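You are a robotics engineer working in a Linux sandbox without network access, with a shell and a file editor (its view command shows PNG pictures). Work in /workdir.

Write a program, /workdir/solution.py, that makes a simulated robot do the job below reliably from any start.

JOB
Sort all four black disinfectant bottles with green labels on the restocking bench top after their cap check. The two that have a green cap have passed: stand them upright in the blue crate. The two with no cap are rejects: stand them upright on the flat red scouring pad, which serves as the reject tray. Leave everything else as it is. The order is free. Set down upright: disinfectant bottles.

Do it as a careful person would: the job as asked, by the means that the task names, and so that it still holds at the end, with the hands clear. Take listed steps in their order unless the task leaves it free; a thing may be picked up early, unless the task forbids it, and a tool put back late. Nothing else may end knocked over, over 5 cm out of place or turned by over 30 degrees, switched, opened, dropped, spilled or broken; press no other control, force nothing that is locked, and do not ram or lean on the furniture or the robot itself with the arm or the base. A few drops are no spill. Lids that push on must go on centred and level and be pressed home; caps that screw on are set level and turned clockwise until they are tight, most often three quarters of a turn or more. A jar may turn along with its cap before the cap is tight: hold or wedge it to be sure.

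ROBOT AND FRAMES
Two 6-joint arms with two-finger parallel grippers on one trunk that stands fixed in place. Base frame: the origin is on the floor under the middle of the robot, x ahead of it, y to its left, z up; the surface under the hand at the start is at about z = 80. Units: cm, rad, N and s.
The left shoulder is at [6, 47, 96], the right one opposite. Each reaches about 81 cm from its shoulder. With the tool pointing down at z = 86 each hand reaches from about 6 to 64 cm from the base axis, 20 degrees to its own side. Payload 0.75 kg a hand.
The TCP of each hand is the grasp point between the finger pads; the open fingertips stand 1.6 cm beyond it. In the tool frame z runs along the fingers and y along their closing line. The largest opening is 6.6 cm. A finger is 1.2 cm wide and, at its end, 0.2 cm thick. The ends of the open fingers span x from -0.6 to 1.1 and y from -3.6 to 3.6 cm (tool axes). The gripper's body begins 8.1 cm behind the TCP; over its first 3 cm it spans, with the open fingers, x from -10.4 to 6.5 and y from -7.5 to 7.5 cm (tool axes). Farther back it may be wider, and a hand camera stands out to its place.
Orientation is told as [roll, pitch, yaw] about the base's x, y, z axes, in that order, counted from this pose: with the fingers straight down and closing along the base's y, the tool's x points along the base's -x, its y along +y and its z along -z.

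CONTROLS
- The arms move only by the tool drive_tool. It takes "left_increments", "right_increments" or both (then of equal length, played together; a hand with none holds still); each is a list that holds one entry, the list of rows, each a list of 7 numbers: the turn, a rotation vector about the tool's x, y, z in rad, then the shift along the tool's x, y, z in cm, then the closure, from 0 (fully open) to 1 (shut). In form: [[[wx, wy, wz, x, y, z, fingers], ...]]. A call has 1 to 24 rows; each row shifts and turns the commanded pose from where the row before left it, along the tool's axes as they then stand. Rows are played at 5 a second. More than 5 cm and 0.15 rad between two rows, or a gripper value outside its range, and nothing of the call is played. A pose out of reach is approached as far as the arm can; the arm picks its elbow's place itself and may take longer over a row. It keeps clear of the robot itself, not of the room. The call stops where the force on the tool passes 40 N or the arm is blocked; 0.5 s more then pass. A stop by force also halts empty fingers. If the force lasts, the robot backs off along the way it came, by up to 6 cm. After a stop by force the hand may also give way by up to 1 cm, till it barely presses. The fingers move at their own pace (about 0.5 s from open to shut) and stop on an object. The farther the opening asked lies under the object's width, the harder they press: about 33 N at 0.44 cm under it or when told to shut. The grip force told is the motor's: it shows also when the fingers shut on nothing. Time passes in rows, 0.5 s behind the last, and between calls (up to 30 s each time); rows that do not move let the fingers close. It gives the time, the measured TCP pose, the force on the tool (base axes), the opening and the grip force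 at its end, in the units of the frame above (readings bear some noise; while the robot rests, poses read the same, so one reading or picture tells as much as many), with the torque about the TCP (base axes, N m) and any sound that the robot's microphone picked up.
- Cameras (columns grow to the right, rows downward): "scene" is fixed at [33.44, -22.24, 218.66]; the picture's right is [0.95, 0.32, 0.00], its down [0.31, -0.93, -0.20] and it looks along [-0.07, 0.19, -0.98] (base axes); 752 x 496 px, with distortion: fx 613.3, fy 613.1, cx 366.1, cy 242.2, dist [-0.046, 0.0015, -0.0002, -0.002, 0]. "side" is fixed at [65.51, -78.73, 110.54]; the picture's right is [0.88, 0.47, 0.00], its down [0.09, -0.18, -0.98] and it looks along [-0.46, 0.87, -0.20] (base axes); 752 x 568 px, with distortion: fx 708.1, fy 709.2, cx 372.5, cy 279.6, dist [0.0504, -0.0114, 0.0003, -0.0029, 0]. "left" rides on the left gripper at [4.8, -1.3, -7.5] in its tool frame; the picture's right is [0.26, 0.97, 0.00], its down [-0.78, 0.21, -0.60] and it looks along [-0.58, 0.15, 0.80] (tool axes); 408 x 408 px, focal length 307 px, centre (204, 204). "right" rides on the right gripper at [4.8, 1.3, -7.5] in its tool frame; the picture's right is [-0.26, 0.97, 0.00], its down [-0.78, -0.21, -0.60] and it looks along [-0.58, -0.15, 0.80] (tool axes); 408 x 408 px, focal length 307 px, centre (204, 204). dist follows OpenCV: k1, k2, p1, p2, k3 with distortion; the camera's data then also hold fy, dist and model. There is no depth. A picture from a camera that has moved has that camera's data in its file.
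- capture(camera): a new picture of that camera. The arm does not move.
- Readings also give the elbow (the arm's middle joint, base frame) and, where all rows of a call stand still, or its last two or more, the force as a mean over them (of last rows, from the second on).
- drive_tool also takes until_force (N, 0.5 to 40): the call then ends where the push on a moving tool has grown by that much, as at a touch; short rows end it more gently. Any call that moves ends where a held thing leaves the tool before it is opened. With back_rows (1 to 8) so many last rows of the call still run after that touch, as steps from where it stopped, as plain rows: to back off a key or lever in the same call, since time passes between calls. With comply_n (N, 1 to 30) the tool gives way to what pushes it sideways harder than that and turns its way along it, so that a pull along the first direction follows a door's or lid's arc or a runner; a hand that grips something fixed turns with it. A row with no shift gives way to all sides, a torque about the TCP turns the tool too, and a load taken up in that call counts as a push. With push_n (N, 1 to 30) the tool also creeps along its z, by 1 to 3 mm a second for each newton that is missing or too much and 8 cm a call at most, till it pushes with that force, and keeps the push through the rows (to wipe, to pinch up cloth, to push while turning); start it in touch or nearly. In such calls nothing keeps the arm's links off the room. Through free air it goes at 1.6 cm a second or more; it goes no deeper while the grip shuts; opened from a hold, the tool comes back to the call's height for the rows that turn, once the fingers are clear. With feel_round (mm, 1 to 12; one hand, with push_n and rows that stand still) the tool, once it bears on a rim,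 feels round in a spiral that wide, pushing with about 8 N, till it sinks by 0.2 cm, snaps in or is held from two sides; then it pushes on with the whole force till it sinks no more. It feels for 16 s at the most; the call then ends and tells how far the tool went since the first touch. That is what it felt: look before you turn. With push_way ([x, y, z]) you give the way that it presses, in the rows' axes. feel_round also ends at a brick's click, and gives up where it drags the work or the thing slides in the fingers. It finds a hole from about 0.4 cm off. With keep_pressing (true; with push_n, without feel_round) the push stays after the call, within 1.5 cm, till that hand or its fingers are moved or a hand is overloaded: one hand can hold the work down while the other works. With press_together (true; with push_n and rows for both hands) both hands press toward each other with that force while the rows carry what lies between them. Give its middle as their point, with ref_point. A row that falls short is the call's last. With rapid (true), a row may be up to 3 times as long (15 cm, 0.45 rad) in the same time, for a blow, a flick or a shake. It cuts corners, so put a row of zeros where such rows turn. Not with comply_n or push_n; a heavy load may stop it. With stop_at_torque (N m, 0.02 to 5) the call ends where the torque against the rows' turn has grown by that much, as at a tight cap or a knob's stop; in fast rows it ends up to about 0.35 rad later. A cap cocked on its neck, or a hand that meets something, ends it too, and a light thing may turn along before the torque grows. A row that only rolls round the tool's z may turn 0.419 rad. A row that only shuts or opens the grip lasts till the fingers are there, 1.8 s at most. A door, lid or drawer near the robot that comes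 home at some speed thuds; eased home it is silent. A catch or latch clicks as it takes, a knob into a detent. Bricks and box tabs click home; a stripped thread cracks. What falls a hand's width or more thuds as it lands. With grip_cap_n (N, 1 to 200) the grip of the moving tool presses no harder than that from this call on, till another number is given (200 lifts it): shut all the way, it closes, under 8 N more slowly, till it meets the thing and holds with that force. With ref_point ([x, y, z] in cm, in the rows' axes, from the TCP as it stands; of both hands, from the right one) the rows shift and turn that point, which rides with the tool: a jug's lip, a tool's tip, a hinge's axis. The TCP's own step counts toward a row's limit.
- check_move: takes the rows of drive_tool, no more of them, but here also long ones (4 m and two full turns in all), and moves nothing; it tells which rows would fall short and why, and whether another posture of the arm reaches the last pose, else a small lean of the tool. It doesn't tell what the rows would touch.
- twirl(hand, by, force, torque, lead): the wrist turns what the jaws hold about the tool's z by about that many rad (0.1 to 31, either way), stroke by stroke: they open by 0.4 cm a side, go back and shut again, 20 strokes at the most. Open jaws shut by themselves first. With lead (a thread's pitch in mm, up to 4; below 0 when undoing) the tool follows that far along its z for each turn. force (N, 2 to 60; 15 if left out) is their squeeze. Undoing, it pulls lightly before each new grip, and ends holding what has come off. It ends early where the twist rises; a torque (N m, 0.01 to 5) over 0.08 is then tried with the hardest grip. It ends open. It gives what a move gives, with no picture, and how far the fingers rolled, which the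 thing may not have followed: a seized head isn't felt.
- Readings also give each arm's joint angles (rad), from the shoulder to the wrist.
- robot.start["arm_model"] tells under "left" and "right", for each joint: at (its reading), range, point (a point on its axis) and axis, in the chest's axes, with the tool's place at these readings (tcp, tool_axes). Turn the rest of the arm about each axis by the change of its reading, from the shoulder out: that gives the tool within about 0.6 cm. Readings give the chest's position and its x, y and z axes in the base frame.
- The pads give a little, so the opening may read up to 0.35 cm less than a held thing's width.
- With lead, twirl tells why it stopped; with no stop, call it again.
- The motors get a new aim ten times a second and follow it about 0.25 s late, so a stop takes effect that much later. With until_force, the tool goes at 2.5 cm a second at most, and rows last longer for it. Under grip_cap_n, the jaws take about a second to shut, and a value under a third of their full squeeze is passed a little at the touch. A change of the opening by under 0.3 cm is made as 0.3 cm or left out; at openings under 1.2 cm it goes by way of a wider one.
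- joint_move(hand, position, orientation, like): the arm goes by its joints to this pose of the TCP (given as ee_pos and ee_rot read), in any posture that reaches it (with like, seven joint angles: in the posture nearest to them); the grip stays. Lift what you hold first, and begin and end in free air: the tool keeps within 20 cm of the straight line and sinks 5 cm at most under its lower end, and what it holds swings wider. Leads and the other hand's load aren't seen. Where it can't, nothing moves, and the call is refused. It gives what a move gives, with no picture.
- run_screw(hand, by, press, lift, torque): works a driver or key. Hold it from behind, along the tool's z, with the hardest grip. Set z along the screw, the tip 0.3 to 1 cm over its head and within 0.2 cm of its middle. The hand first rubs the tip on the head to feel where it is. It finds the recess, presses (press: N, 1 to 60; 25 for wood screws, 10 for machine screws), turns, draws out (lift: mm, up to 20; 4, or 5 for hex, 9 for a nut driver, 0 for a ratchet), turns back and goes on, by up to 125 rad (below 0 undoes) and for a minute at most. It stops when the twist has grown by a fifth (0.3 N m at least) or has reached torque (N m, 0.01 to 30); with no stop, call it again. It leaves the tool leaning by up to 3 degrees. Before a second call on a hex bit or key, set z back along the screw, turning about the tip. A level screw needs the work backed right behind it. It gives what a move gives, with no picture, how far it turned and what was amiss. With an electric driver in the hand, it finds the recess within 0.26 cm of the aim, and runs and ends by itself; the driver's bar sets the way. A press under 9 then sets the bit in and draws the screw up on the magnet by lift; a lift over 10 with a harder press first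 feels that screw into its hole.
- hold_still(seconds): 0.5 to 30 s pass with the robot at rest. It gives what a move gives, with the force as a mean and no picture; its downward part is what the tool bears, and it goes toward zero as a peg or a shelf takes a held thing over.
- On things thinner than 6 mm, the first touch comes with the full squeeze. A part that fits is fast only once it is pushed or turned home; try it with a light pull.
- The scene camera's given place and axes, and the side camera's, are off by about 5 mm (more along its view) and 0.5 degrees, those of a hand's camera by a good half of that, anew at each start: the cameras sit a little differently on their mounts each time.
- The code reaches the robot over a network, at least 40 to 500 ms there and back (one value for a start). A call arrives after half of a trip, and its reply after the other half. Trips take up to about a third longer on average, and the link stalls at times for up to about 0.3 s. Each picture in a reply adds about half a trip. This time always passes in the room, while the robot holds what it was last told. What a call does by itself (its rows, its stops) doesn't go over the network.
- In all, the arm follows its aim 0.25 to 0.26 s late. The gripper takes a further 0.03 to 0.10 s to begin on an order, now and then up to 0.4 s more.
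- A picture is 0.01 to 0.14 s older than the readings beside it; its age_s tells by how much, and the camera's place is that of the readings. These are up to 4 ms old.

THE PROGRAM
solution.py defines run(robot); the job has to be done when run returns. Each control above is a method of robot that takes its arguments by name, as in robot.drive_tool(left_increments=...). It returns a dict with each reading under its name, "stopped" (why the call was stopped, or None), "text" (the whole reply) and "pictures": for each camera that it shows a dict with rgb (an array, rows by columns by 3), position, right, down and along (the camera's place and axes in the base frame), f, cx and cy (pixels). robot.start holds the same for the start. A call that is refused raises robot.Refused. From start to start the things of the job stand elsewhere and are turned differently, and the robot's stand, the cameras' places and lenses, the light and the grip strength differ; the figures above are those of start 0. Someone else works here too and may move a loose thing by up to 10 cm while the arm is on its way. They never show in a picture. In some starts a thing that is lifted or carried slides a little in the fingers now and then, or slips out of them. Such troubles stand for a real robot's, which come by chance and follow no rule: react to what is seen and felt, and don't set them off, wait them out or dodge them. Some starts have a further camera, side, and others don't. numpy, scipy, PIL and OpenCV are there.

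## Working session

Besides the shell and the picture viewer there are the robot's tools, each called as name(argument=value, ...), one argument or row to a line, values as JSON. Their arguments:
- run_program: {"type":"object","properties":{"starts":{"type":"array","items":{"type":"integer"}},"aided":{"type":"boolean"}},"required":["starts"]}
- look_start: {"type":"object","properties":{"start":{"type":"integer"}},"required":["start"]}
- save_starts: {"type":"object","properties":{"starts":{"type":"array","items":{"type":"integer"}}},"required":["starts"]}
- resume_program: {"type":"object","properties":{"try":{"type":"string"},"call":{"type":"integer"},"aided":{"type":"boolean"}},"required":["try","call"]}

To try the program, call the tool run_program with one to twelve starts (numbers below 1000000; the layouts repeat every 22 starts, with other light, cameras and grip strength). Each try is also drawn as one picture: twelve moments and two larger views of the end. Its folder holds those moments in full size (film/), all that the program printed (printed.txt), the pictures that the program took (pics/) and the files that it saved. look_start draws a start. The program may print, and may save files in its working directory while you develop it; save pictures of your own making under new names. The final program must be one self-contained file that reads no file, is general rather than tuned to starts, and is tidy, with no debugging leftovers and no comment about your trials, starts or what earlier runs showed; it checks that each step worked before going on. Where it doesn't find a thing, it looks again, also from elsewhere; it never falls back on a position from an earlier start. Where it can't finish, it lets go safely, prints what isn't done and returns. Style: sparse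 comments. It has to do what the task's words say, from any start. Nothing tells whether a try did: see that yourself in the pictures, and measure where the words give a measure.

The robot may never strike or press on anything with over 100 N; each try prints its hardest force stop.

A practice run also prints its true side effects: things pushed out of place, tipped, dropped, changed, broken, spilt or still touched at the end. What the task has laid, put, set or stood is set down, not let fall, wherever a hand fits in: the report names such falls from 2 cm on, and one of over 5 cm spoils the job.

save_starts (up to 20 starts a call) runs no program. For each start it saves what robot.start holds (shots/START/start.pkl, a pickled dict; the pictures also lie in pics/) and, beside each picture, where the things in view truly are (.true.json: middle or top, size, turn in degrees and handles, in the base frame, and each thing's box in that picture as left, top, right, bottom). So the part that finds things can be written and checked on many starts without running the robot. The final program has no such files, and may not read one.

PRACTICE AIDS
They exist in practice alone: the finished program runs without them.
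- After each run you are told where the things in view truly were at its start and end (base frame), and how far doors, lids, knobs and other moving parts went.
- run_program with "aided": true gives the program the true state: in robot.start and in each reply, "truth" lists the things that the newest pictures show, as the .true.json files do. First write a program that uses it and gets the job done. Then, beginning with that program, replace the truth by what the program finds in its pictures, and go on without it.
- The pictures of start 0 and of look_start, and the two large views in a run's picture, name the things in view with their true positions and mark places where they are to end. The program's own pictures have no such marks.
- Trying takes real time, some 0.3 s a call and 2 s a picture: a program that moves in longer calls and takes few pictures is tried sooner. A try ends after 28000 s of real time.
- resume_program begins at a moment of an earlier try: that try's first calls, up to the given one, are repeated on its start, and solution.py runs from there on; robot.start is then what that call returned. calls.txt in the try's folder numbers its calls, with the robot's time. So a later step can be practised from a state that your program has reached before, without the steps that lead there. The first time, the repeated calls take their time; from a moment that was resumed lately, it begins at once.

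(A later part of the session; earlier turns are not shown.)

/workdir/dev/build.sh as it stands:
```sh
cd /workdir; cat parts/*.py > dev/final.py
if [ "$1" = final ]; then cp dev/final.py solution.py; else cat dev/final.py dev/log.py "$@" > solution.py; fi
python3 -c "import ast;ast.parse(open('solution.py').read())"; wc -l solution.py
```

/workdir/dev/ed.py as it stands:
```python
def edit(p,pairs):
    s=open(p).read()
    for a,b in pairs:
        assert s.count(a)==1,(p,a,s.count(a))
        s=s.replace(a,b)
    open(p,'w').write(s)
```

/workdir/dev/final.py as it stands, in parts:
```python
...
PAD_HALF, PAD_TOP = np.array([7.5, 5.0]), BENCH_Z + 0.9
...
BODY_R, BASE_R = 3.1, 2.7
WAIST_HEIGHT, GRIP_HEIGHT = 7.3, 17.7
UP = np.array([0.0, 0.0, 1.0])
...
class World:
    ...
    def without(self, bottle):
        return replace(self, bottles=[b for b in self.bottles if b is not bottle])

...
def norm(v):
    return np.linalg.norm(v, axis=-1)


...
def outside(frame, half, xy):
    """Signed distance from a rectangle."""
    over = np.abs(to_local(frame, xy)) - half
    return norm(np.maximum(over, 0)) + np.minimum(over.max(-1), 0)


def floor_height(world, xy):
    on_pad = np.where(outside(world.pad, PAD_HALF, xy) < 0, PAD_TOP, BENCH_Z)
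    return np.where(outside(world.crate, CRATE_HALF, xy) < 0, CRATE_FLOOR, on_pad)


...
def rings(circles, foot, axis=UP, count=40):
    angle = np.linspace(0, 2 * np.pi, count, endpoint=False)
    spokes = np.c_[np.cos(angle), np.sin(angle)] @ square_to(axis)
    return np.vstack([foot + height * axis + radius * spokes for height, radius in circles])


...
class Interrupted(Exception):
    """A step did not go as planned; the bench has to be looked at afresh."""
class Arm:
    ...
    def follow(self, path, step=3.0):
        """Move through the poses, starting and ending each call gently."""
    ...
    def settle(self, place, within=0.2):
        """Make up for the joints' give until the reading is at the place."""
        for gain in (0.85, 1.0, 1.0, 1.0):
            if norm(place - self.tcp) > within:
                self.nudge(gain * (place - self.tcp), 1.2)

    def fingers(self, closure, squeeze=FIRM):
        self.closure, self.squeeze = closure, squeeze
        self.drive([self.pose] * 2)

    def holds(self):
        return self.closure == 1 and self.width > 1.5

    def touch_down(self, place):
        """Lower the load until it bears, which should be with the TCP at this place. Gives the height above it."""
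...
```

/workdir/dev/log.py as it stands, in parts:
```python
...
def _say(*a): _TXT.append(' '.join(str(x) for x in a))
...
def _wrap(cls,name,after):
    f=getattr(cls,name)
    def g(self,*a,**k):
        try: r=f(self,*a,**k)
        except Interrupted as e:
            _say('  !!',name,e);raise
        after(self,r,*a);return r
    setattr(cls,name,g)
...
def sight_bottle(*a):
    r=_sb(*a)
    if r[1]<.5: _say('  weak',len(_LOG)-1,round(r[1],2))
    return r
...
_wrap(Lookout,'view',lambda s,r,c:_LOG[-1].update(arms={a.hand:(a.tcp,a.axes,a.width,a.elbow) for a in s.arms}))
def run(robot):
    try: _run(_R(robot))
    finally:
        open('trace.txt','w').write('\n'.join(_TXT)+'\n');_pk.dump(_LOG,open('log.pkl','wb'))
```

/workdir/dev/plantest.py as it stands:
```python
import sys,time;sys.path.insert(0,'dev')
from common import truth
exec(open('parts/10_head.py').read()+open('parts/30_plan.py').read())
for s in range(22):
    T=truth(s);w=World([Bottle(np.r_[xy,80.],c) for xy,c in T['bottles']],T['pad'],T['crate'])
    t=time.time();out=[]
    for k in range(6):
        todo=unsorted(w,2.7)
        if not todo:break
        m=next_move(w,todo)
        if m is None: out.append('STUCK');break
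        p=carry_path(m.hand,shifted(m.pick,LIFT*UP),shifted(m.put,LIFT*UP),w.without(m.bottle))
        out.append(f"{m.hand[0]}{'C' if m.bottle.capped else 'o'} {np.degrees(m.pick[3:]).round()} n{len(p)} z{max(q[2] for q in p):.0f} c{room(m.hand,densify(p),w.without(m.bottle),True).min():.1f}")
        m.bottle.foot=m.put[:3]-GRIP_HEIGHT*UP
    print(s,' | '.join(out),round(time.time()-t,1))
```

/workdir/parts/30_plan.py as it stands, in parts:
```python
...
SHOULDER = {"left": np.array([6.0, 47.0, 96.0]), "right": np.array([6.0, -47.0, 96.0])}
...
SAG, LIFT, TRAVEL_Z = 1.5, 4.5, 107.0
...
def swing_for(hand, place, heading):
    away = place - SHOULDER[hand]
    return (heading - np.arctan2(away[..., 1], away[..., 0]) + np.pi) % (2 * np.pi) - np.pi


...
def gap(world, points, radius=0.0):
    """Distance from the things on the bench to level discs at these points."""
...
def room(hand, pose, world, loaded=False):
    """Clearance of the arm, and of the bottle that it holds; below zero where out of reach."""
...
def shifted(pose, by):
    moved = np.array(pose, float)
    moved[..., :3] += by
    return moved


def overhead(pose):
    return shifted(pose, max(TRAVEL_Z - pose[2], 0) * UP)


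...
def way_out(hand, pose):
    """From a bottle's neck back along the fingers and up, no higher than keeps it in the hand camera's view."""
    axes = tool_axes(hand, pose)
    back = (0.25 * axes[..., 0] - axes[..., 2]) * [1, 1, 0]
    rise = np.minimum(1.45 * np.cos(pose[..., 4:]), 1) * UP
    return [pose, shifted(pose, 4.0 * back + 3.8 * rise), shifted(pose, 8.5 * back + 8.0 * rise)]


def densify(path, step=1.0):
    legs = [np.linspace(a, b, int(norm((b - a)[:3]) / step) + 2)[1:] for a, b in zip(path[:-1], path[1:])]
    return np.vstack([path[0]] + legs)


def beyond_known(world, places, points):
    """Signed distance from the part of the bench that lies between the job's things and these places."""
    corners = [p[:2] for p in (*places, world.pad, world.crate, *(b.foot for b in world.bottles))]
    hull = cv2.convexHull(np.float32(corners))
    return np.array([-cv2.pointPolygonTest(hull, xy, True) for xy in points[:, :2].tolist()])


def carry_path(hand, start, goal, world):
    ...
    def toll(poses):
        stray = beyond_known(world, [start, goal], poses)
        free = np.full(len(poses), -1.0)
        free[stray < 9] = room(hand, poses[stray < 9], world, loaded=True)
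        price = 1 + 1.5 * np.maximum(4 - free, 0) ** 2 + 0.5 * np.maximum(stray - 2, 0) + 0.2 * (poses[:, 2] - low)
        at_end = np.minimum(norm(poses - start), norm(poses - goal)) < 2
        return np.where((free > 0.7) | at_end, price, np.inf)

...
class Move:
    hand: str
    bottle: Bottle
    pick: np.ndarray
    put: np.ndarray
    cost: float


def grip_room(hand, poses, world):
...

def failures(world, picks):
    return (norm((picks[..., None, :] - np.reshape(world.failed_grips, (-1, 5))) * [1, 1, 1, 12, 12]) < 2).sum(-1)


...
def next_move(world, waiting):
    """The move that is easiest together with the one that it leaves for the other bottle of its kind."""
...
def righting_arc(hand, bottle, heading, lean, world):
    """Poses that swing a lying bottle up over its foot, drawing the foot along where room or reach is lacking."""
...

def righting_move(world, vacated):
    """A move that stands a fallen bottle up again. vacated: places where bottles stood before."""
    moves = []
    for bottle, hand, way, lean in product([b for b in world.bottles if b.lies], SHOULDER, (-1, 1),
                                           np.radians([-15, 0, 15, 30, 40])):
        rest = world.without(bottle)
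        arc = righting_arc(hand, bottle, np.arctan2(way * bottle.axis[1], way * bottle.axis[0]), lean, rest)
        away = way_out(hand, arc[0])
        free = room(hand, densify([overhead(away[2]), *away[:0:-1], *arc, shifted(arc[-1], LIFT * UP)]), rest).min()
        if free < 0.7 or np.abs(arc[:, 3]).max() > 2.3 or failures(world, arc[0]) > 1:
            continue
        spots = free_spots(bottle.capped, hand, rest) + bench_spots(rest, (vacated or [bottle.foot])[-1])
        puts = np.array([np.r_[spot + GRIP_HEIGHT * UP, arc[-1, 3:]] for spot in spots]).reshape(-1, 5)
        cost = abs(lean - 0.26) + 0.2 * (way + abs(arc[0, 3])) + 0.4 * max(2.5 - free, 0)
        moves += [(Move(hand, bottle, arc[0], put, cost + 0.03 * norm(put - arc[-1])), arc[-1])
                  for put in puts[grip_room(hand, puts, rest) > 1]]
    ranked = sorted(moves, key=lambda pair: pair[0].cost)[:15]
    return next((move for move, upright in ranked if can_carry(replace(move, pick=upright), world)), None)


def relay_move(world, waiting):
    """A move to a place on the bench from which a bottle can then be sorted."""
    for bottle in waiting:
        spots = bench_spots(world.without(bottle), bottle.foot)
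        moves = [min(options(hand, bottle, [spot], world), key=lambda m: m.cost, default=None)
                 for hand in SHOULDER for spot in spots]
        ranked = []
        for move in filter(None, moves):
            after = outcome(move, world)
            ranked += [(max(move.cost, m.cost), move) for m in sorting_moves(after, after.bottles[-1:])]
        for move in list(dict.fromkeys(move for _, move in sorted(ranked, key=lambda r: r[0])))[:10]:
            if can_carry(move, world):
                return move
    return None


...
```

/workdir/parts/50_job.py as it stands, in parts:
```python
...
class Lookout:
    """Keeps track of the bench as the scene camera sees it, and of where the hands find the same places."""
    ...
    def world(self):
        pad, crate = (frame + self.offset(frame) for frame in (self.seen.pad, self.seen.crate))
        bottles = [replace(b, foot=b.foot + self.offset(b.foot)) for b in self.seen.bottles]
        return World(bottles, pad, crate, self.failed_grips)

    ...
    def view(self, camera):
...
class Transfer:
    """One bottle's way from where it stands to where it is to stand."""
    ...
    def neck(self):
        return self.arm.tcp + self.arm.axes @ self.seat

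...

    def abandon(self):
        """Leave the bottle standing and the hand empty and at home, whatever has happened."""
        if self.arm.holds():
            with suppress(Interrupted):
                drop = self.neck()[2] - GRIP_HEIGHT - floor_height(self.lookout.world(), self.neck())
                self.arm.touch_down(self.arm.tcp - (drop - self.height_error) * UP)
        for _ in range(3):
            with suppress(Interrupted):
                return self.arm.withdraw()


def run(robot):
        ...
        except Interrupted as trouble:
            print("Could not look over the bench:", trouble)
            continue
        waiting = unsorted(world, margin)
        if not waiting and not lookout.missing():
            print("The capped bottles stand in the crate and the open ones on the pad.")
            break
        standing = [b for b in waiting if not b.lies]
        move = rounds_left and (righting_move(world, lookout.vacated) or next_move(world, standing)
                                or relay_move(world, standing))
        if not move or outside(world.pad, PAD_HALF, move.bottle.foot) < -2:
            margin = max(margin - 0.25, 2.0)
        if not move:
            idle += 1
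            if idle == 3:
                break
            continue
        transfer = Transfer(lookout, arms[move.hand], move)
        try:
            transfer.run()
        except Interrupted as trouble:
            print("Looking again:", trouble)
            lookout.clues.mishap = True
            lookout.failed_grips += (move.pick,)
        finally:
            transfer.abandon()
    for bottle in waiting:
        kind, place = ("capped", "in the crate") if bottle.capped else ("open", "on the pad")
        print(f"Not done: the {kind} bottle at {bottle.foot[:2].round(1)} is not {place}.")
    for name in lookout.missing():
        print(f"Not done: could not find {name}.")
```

View /workdir/dev/m1.png

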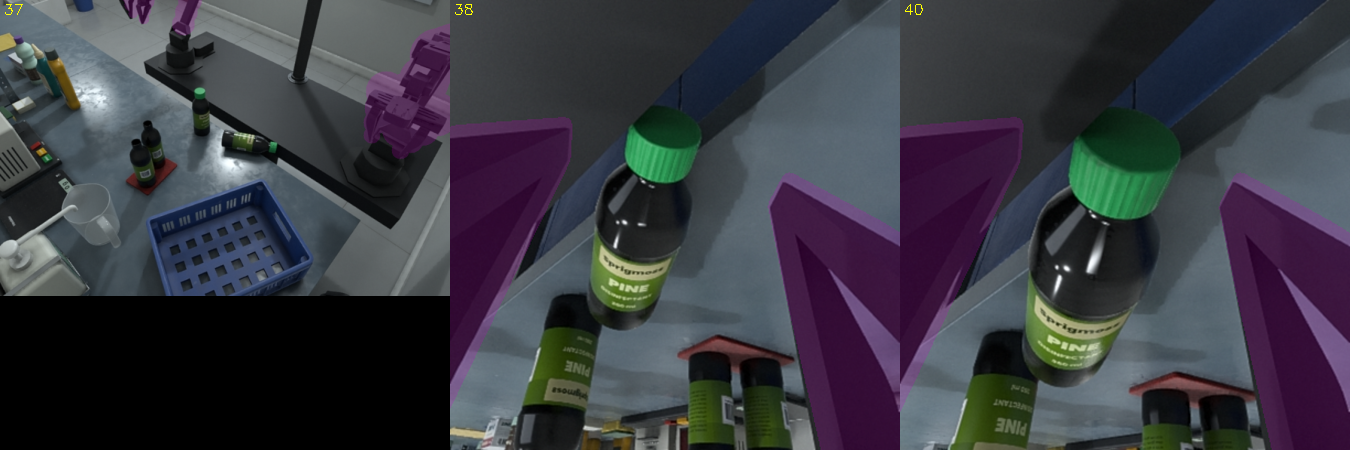

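```bash
cd /workdir && python3 - <<'E'
import sys;sys.path.insert(0,'dev')
from ed import edit
edit('parts/30_plan.py',[
('''def failures(world, picks):
    return (norm((picks[..., None, :] - np.reshape(world.failed_grips, (-1, 5))) * [1, 1, 1, 12, 12]) < 2).sum(-1)
''','''def failures(world, picks, per_rad=12):
    """How often grips like these have failed."""
    off = picks[..., None, :] - np.reshape(world.failed_grips, (-1, 5))
    return (norm(off * [1, 1, 1, per_rad, per_rad]) < 2).sum(-1)
'''),
('''        price = 1 + 1.5 * np.maximum(4 - free, 0) ** 2 + 0.5 * np.maximum(stray - 2, 0) + 0.2 * (poses[:, 2] - low)
''','''        price = ((1 + np.maximum(4 - free, 0) ** 2 + 0.5 * np.maximum(stray - 2, 0))
                 * np.interp(poses[:, 2] - low, [1.2, 4, 20], [1, 4, 6]))
'''),
('''def righting_move(world, vacated):
    """A move that stands a fallen bottle up again. vacated: places where bottles stood before."""
    moves = []
    for bottle, hand, way, lean in product([b for b in world.bottles if b.lies], SHOULDER, (-1, 1),
                                           np.radians([-15, 0, 15, 30, 40])):
        rest = world.without(bottle)
        arc = righting_arc(hand, bottle, np.arctan2(way * bottle.axis[1], way * bottle.axis[0]), lean, rest)
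        away = way_out(hand, arc[0])
        free = room(hand, densify([overhead(away[2]), *away[:0:-1], *arc, shifted(arc[-1], LIFT * UP)]), rest).min()
        if free < 0.7 or np.abs(arc[:, 3]).max() > 2.3 or failures(world, arc[0]) > 1:
            continue
''','''def crosswise_grips(world):
    """For each lying bottle: a hand, whether it leans toward the neck (1) or the foot (-1), heading and lean."""
    for bottle, hand, way, lean in product(world.bottles, SHOULDER, (-1, 1), np.radians([-15, 0, 15, 30, 40])):
        if bottle.lies:
            yield bottle, hand, way, np.arctan2(way * bottle.axis[1], way * bottle.axis[0]), lean


def low_room(hand, poses, world):
    """Clearance for coming down to a lying bottle and going on through the poses."""
    if np.abs(poses[:, 3]).max() > 2.3 or failures(world, poses[0], 0) > 1:
        return -1.0
    away = way_out(hand, poses[0])
    return room(hand, densify([overhead(away[2]), *away[:0:-1], *poses, shifted(poses[-1], LIFT * UP)]), world).min()


def righting_move(world, vacated):
    """A move that stands a fallen bottle up again. vacated: places where bottles stood before."""
    moves = []
    for bottle, hand, way, heading, lean in crosswise_grips(world):
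        rest = world.without(bottle)
        arc = righting_arc(hand, bottle, heading, lean, rest)
        free = low_room(hand, arc, rest)
        if free < 0.7:
            continue
'''),
('''def relay_move(''','''def shunting_move(world, vacated):
    """A move that draws a fallen bottle, held by its waist, to where it can be stood up."""
    moves, share = [], np.linspace(0, 1, 4)[:, None]
    for bottle, hand, _, heading, lean in crosswise_grips(world):
        rest = world.without(bottle)
        for shift in rings([(0, 6), (0, 12)], 0, count=8):
            waists = bottle.waist + share * shift
            sweep = waists[:, None] + np.arange(-5, 11, 3)[:, None] * bottle.axis
            free = np.minimum(gap(rest, sweep, BODY_R), outside(world.pad, PAD_HALF, sweep) - 2).min(1)
            stray = beyond_known(rest, vacated, sweep[-1]).max()
            poses = np.c_[waists, swing_for(hand, waists, heading), np.full(4, lean)]
            if free[1:].min() > 0.5 and low_room(hand, poses, rest) > 0.7:
                moves.append(Move(hand, bottle, poses[0], poses[-1], max(stray, 0) + 0.3 * norm(shift) + 9 * abs(lean)))
    for move in sorted(moves, key=lambda m: m.cost)[:12]:
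        moved = replace(move.bottle, foot=move.bottle.foot + (move.put - move.pick)[:3])
        if righting_move(replace(world, bottles=world.without(move.bottle).bottles + [moved]), vacated):
            return replace(move, by_waist=True)
    return None


def relay_move('''),
('''    cost: float
''','''    cost: float
    by_waist: bool = False
''')])
edit('parts/50_job.py',[('''def run(robot):''','''class Shunt(Transfer):
    """A lying bottle's way out of a tight place."""

    def run(self):
        arm, bottle = self.arm, self.move.bottle
        far = way_out(arm.hand, self.move.pick)[2]
        arm.follow([overhead(far), far])
        for reach, height in ((3.5, 7.0), (2.0, 4.5), (1.0, 3.0), (1.0, 0.6)):
            bottle, support = sight_bottle(self.lookout.view(arm.hand), bottle, reach)
            if support < 0.4:
                raise Interrupted("the hand camera does not show the bottle where it should be")
            arm.settle(bottle.waist + height * UP)
        arm.fingers(1.0)
        if arm.width > 5.5:
            goal = arm.tcp + (self.move.put - self.move.pick)[:3]
            raised = shifted(arm.pose, 2.5 * UP)
            arm.follow([raised, raised + self.move.put - self.move.pick], 1.0)
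            arm.touch_down(goal)
        if not 5.5 < arm.width < 6.45:
            raise Interrupted("the fingers do not hold the bottle's waist")

    def set_down(self):
        self.arm.fingers(0.0)


def run(robot):'''),
('''    def abandon(self):
        """Leave the bottle standing and the hand empty and at home, whatever has happened."""
        if self.arm.holds():
            with suppress(Interrupted):
                drop = self.neck()[2] - GRIP_HEIGHT - floor_height(self.lookout.world(), self.neck())
                self.arm.touch_down(self.arm.tcp - (drop - self.height_error) * UP)
''','''    def set_down(self):
        drop = self.neck()[2] - GRIP_HEIGHT - floor_height(self.lookout.world(), self.neck())
        self.arm.touch_down(self.arm.tcp - (drop - self.height_error) * UP)

    def finish(self):
        """Leave the bottle at rest and the hand empty and at home, whatever has happened."""
        if self.arm.holds():
            with suppress(Interrupted):
                self.set_down()
'''),
('transfer.abandon()','transfer.finish()'),
('''        move = rounds_left and (righting_move(world, lookout.vacated) or next_move(world, standing)
                                or relay_move(world, standing))''','''        move = rounds_left and (righting_move(world, lookout.vacated) or shunting_move(world, lookout.vacated)
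                                or next_move(world, standing) or relay_move(world, standing))'''),
('transfer = Transfer(lookout,','transfer = (Shunt if move.by_waist else Transfer)(lookout,')])
E
cat > dev/resumed.py <<'E'

_li=Lookout.__init__
def _init(s,*a):
    _li(s,*a);s.clues.mishap=True;s.vacated=[np.array(p) for p in _VAC]
Lookout.__init__=_init
_VAC=[[38,-14.3,80.],[40,-28,80.],[44,5.4,80.]]
E
cat >> dev/log.py <<'E'
_wrap(Arm,'fingers',lambda s,r,c,*a:c==1 and s.width>4.2 and _say('  wide',s.tcp,s.width,s.force))
E
sh dev/build.sh dev/resumed.py;  python3 dev/plantest.py | python3 -c "
import sys,re
for l in sys.stdin: print(l.split()[0],*[a+'/'+b for a,b in re.findall(r'n(\d+) z\d+ c([\d.]+)',l)],'STUCK'*('STUCK' in l),end='; ')"
```

```text
1368 solution.py
0 2/2.9 2/1.4 6/3.5 6/2.5 ; 1 2/9.4 4/1.4 5/3.0 5/1.3 ; 2 2/3.2 2/1.4 4/3.2 5/1.3 ; 3 2/8.5 2/1.4 4/3.5 4/3.5 ; 4 2/8.6 2/1.4 5/3.1 7/1.6 ; 5 2/7.7 2/1.4 4/1.3 7/1.0 ; 6 4/3.6 2/1.4 4/3.6 6/2.0 ; 7 2/5.9 2/1.4 5/3.2 4/3.0 ; 8 2/5.8 2/1.4 4/3.6 7/1.8 ; 9 2/6.2 3/1.4 5/3.7 8/1.7 ; 10 5/2.6 4/1.4 5/1.6 7/2.5 ; 11 2/6.8 2/1.4 4/2.5 7/2.3 ; 12 2/5.0 2/1.4 5/0.9 6/1.3 ; 13 2/10.3 2/1.4 4/2.7 7/1.0 ; 14 2/6.6 2/1.4 4/3.3 5/1.6 ; 15 2/4.5 2/1.4 4/3.0 5/3.0 ; 16 2/4.0 2/1.4 6/3.0 6/1.9 ; 17 2/6.0 3/1.4 5/3.6 6/2.4 ; 18 2/6.6 2/1.4 6/1.7 7/2.9 ; 19 2/3.8 2/1.4 6/2.9 6/1.3 ; 20 3/3.0 2/1.4 6/3.1 4/3.3 ; 21 5/3.0 3/1.4 4/3.3 6/1.7 ; 
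```

resume_program(
  try="020_start126",
  call=121,
)

```text
start 126: the program ran to its end; ended at 437 s after 175 calls; force stops 0; side effects: none; picture: runs/025_start126/film.png
truly, at the start (base frame, cm): pine disinfectant bottle middle [44.0, 5.4, 89.3], turned 13.0 degrees; crate top [59.2, 29.9, 81.2], turned 157.0 degrees; pine disinfectant bottle middle [29.2, -9.5, 89.3], turned 176.0 degrees; pine disinfectant bottle middle [38.0, -14.3, 89.3], turned 57.0 degrees; scouring pad middle [54.7, -7.2, 80.5], turned 9.0 degrees; pine disinfectant bottle middle [40.0, -27.9, 89.3], turned 16.0 degrees; pine disinfectant cap middle [44.0, 5.4, 97.9], turned 13.0 degrees; pine disinfectant cap middle [29.2, -9.5, 97.9], turned 176.0 degrees; plastic crate middle [59.2, 29.9, 86.0], turned 157.0 degrees
truly, at the end (base frame, cm): pine disinfectant bottle middle [54.4, 32.2, 90.5], turned 83.0 degrees; crate top [59.3, 30.2, 81.2], turned 156.0 degrees; pine disinfectant bottle middle [62.3, 24.4, 90.5], turned -138.0 degrees; pine disinfectant bottle middle [51.1, -9.2, 90.0], turned 44.0 degrees; scouring pad middle [54.8, -7.2, 80.4], turned 9.0 degrees; pine disinfectant bottle middle [58.0, -5.4, 90.0], turned 32.0 degrees; bathroom cleaner cap middle [55.0, -60.0, 104.0], turned -95.0 degrees; pine disinfectant cap middle [54.4, 32.2, 99.1], turned 83.0 degrees; bathroom cleaner bottle middle [55.0, -60.0, 92.1], turned -95.0 degrees; toilet cleaner cap middle [56.4, -72.2, 101.1], turned -85.0 degrees
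truly, parts that move: floor soap pump slides from 0 (shut) to 30 (open) mm: -0 at the start, -0 to -0 on the way, -0 at the end
Looking again: left hand out of reach, approached as far as the arm can
Looking again: left hand out of reach, approached as far as the arm can
The capped bottles stand in the crate and the open ones on the pad.
```

```bash
cd /workdir && grep "^survey\|^move\|wide\|down\|weak" runs/025_start126/trace.txt | sed 's/  */ /g; s/o\[[^]]*\] //g; s/pad.*//' | cut -c1-150
```

```text
survey C[30.5 -9.6 80. ] C[29.6 1. 83.1]LIES121 
move left [20.61 16.28 83.1 0.09 0.26] [38. 0. 97.7 0.06 0.26]
survey C[30.4 -9.5 80. ] C[29.6 1. 83.1]LIES121 
move left [20.62 16.26 83.1 0.09 0.26] [38. 0. 97.7 0.06 0.26]
survey C[30.3 -9.5 80. ] C[29.8 1.1 83.1]LIES123 
move left [25.9 7.23 83.1 0.11 0. ] [37.9 7.23 83.1 -0.11 0. ]
 wide [24.79 6.84 83.39] 5.62 [-1.5 2.9 7.6]
 down [ 0.39 -0.3 -0.11] F [ 5.3 -6.3 13.4]
survey C[30.2 -9.4 80. ] C[43.6 1.8 83.1]LIES126 
move left [33.24 16.19 83.1 -0.1 0.26] [42. 4. 97.7 -0.07 0.26]
 down [-0.04 0.06 0.36] F [ 18. -21.5 6.5]
survey C[44.2 3.8 80. ] C[30.6 -9.6 80. ] 
move left [42.58 3.1 97.7 0. 0.35] [54.02 32.38 98.9 0. 0.35]
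 down [ 0.16 0.05 -0.06] F [15.6 -5.7 12.6]
survey C[30.3 -9.4 80. ] C[55.4 32.5 81.2] 
move left [29.02 -9.93 97.7 0. 0.52] [62.55 24.06 98.9 0. 0.52]
 down [ 0.04 0. -0.2 ] F [23.4 -9.8 8. ]
survey C[55.4 32.5 81.2] C[63.4 24.9 81.2] 
```

View /workdir/runs/025_start126/film.png

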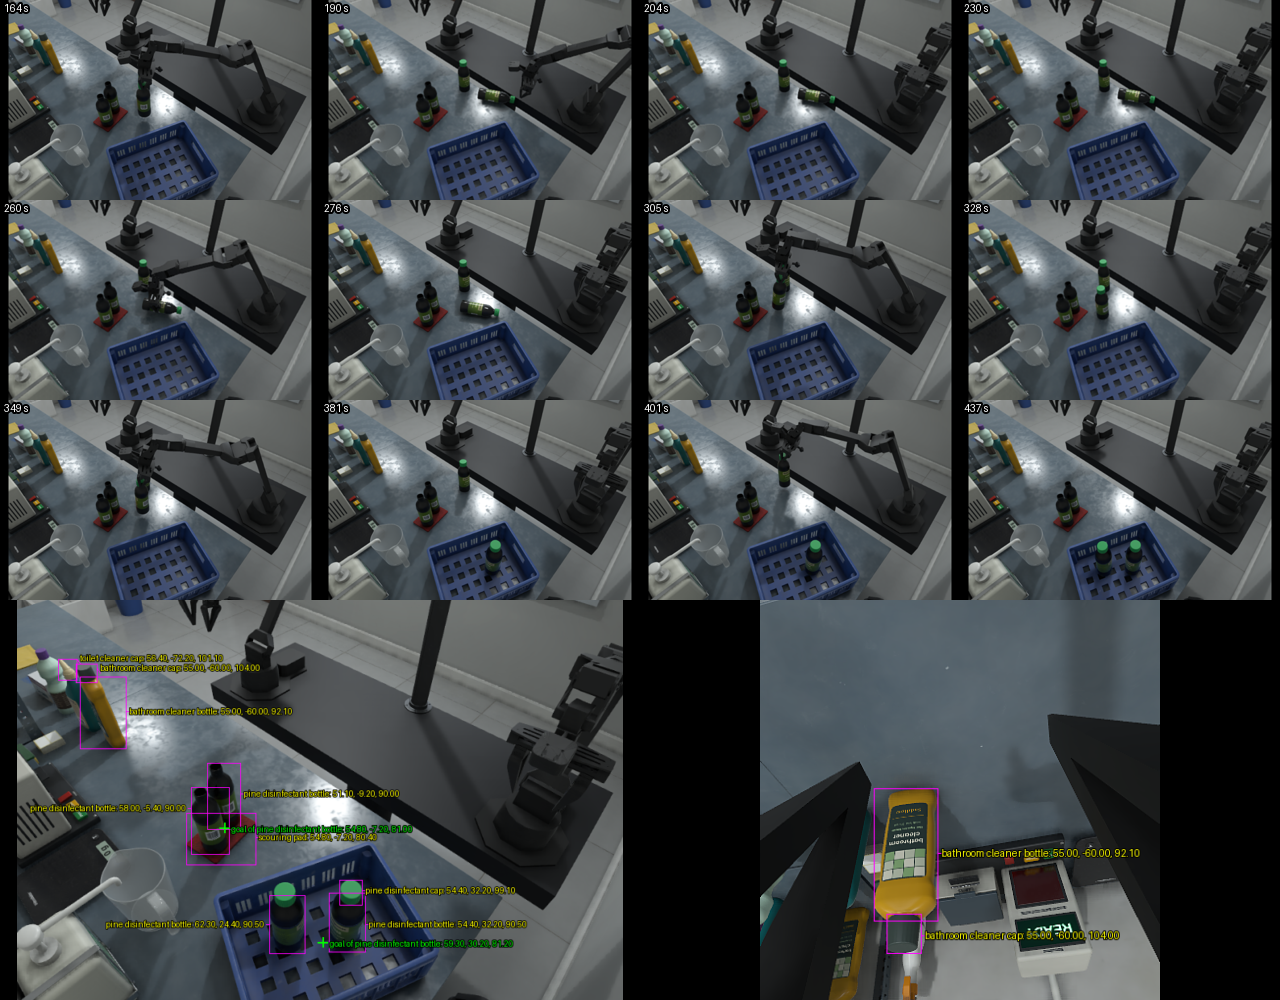

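```bash
cd /workdir && python3 - <<'E'
import sys;sys.path.insert(0,'dev')
from ed import edit
edit('parts/50_job.py',[('''        if arm.width > 5.5:
            goal = arm.tcp + (self.move.put - self.move.pick)[:3]
            raised = shifted(arm.pose, 2.5 * UP)
            arm.follow([raised, raised + self.move.put - self.move.pick], 1.0)
            arm.touch_down(goal)
        if not 5.5 < arm.width < 6.45:
            raise Interrupted("the fingers do not hold the bottle's waist")
''','''        if arm.width < 4.8:
            raise Interrupted("the fingers did not close on the bottle's waist")
        change = self.move.put - self.move.pick
        goal, raised = arm.tcp + change[:3], shifted(arm.pose, 2.5 * UP)
        arm.follow([raised, raised + change], 1.0)
        arm.touch_down(goal)
''')])
E
sh dev/build.sh
```

```text
1361 solution.py
```

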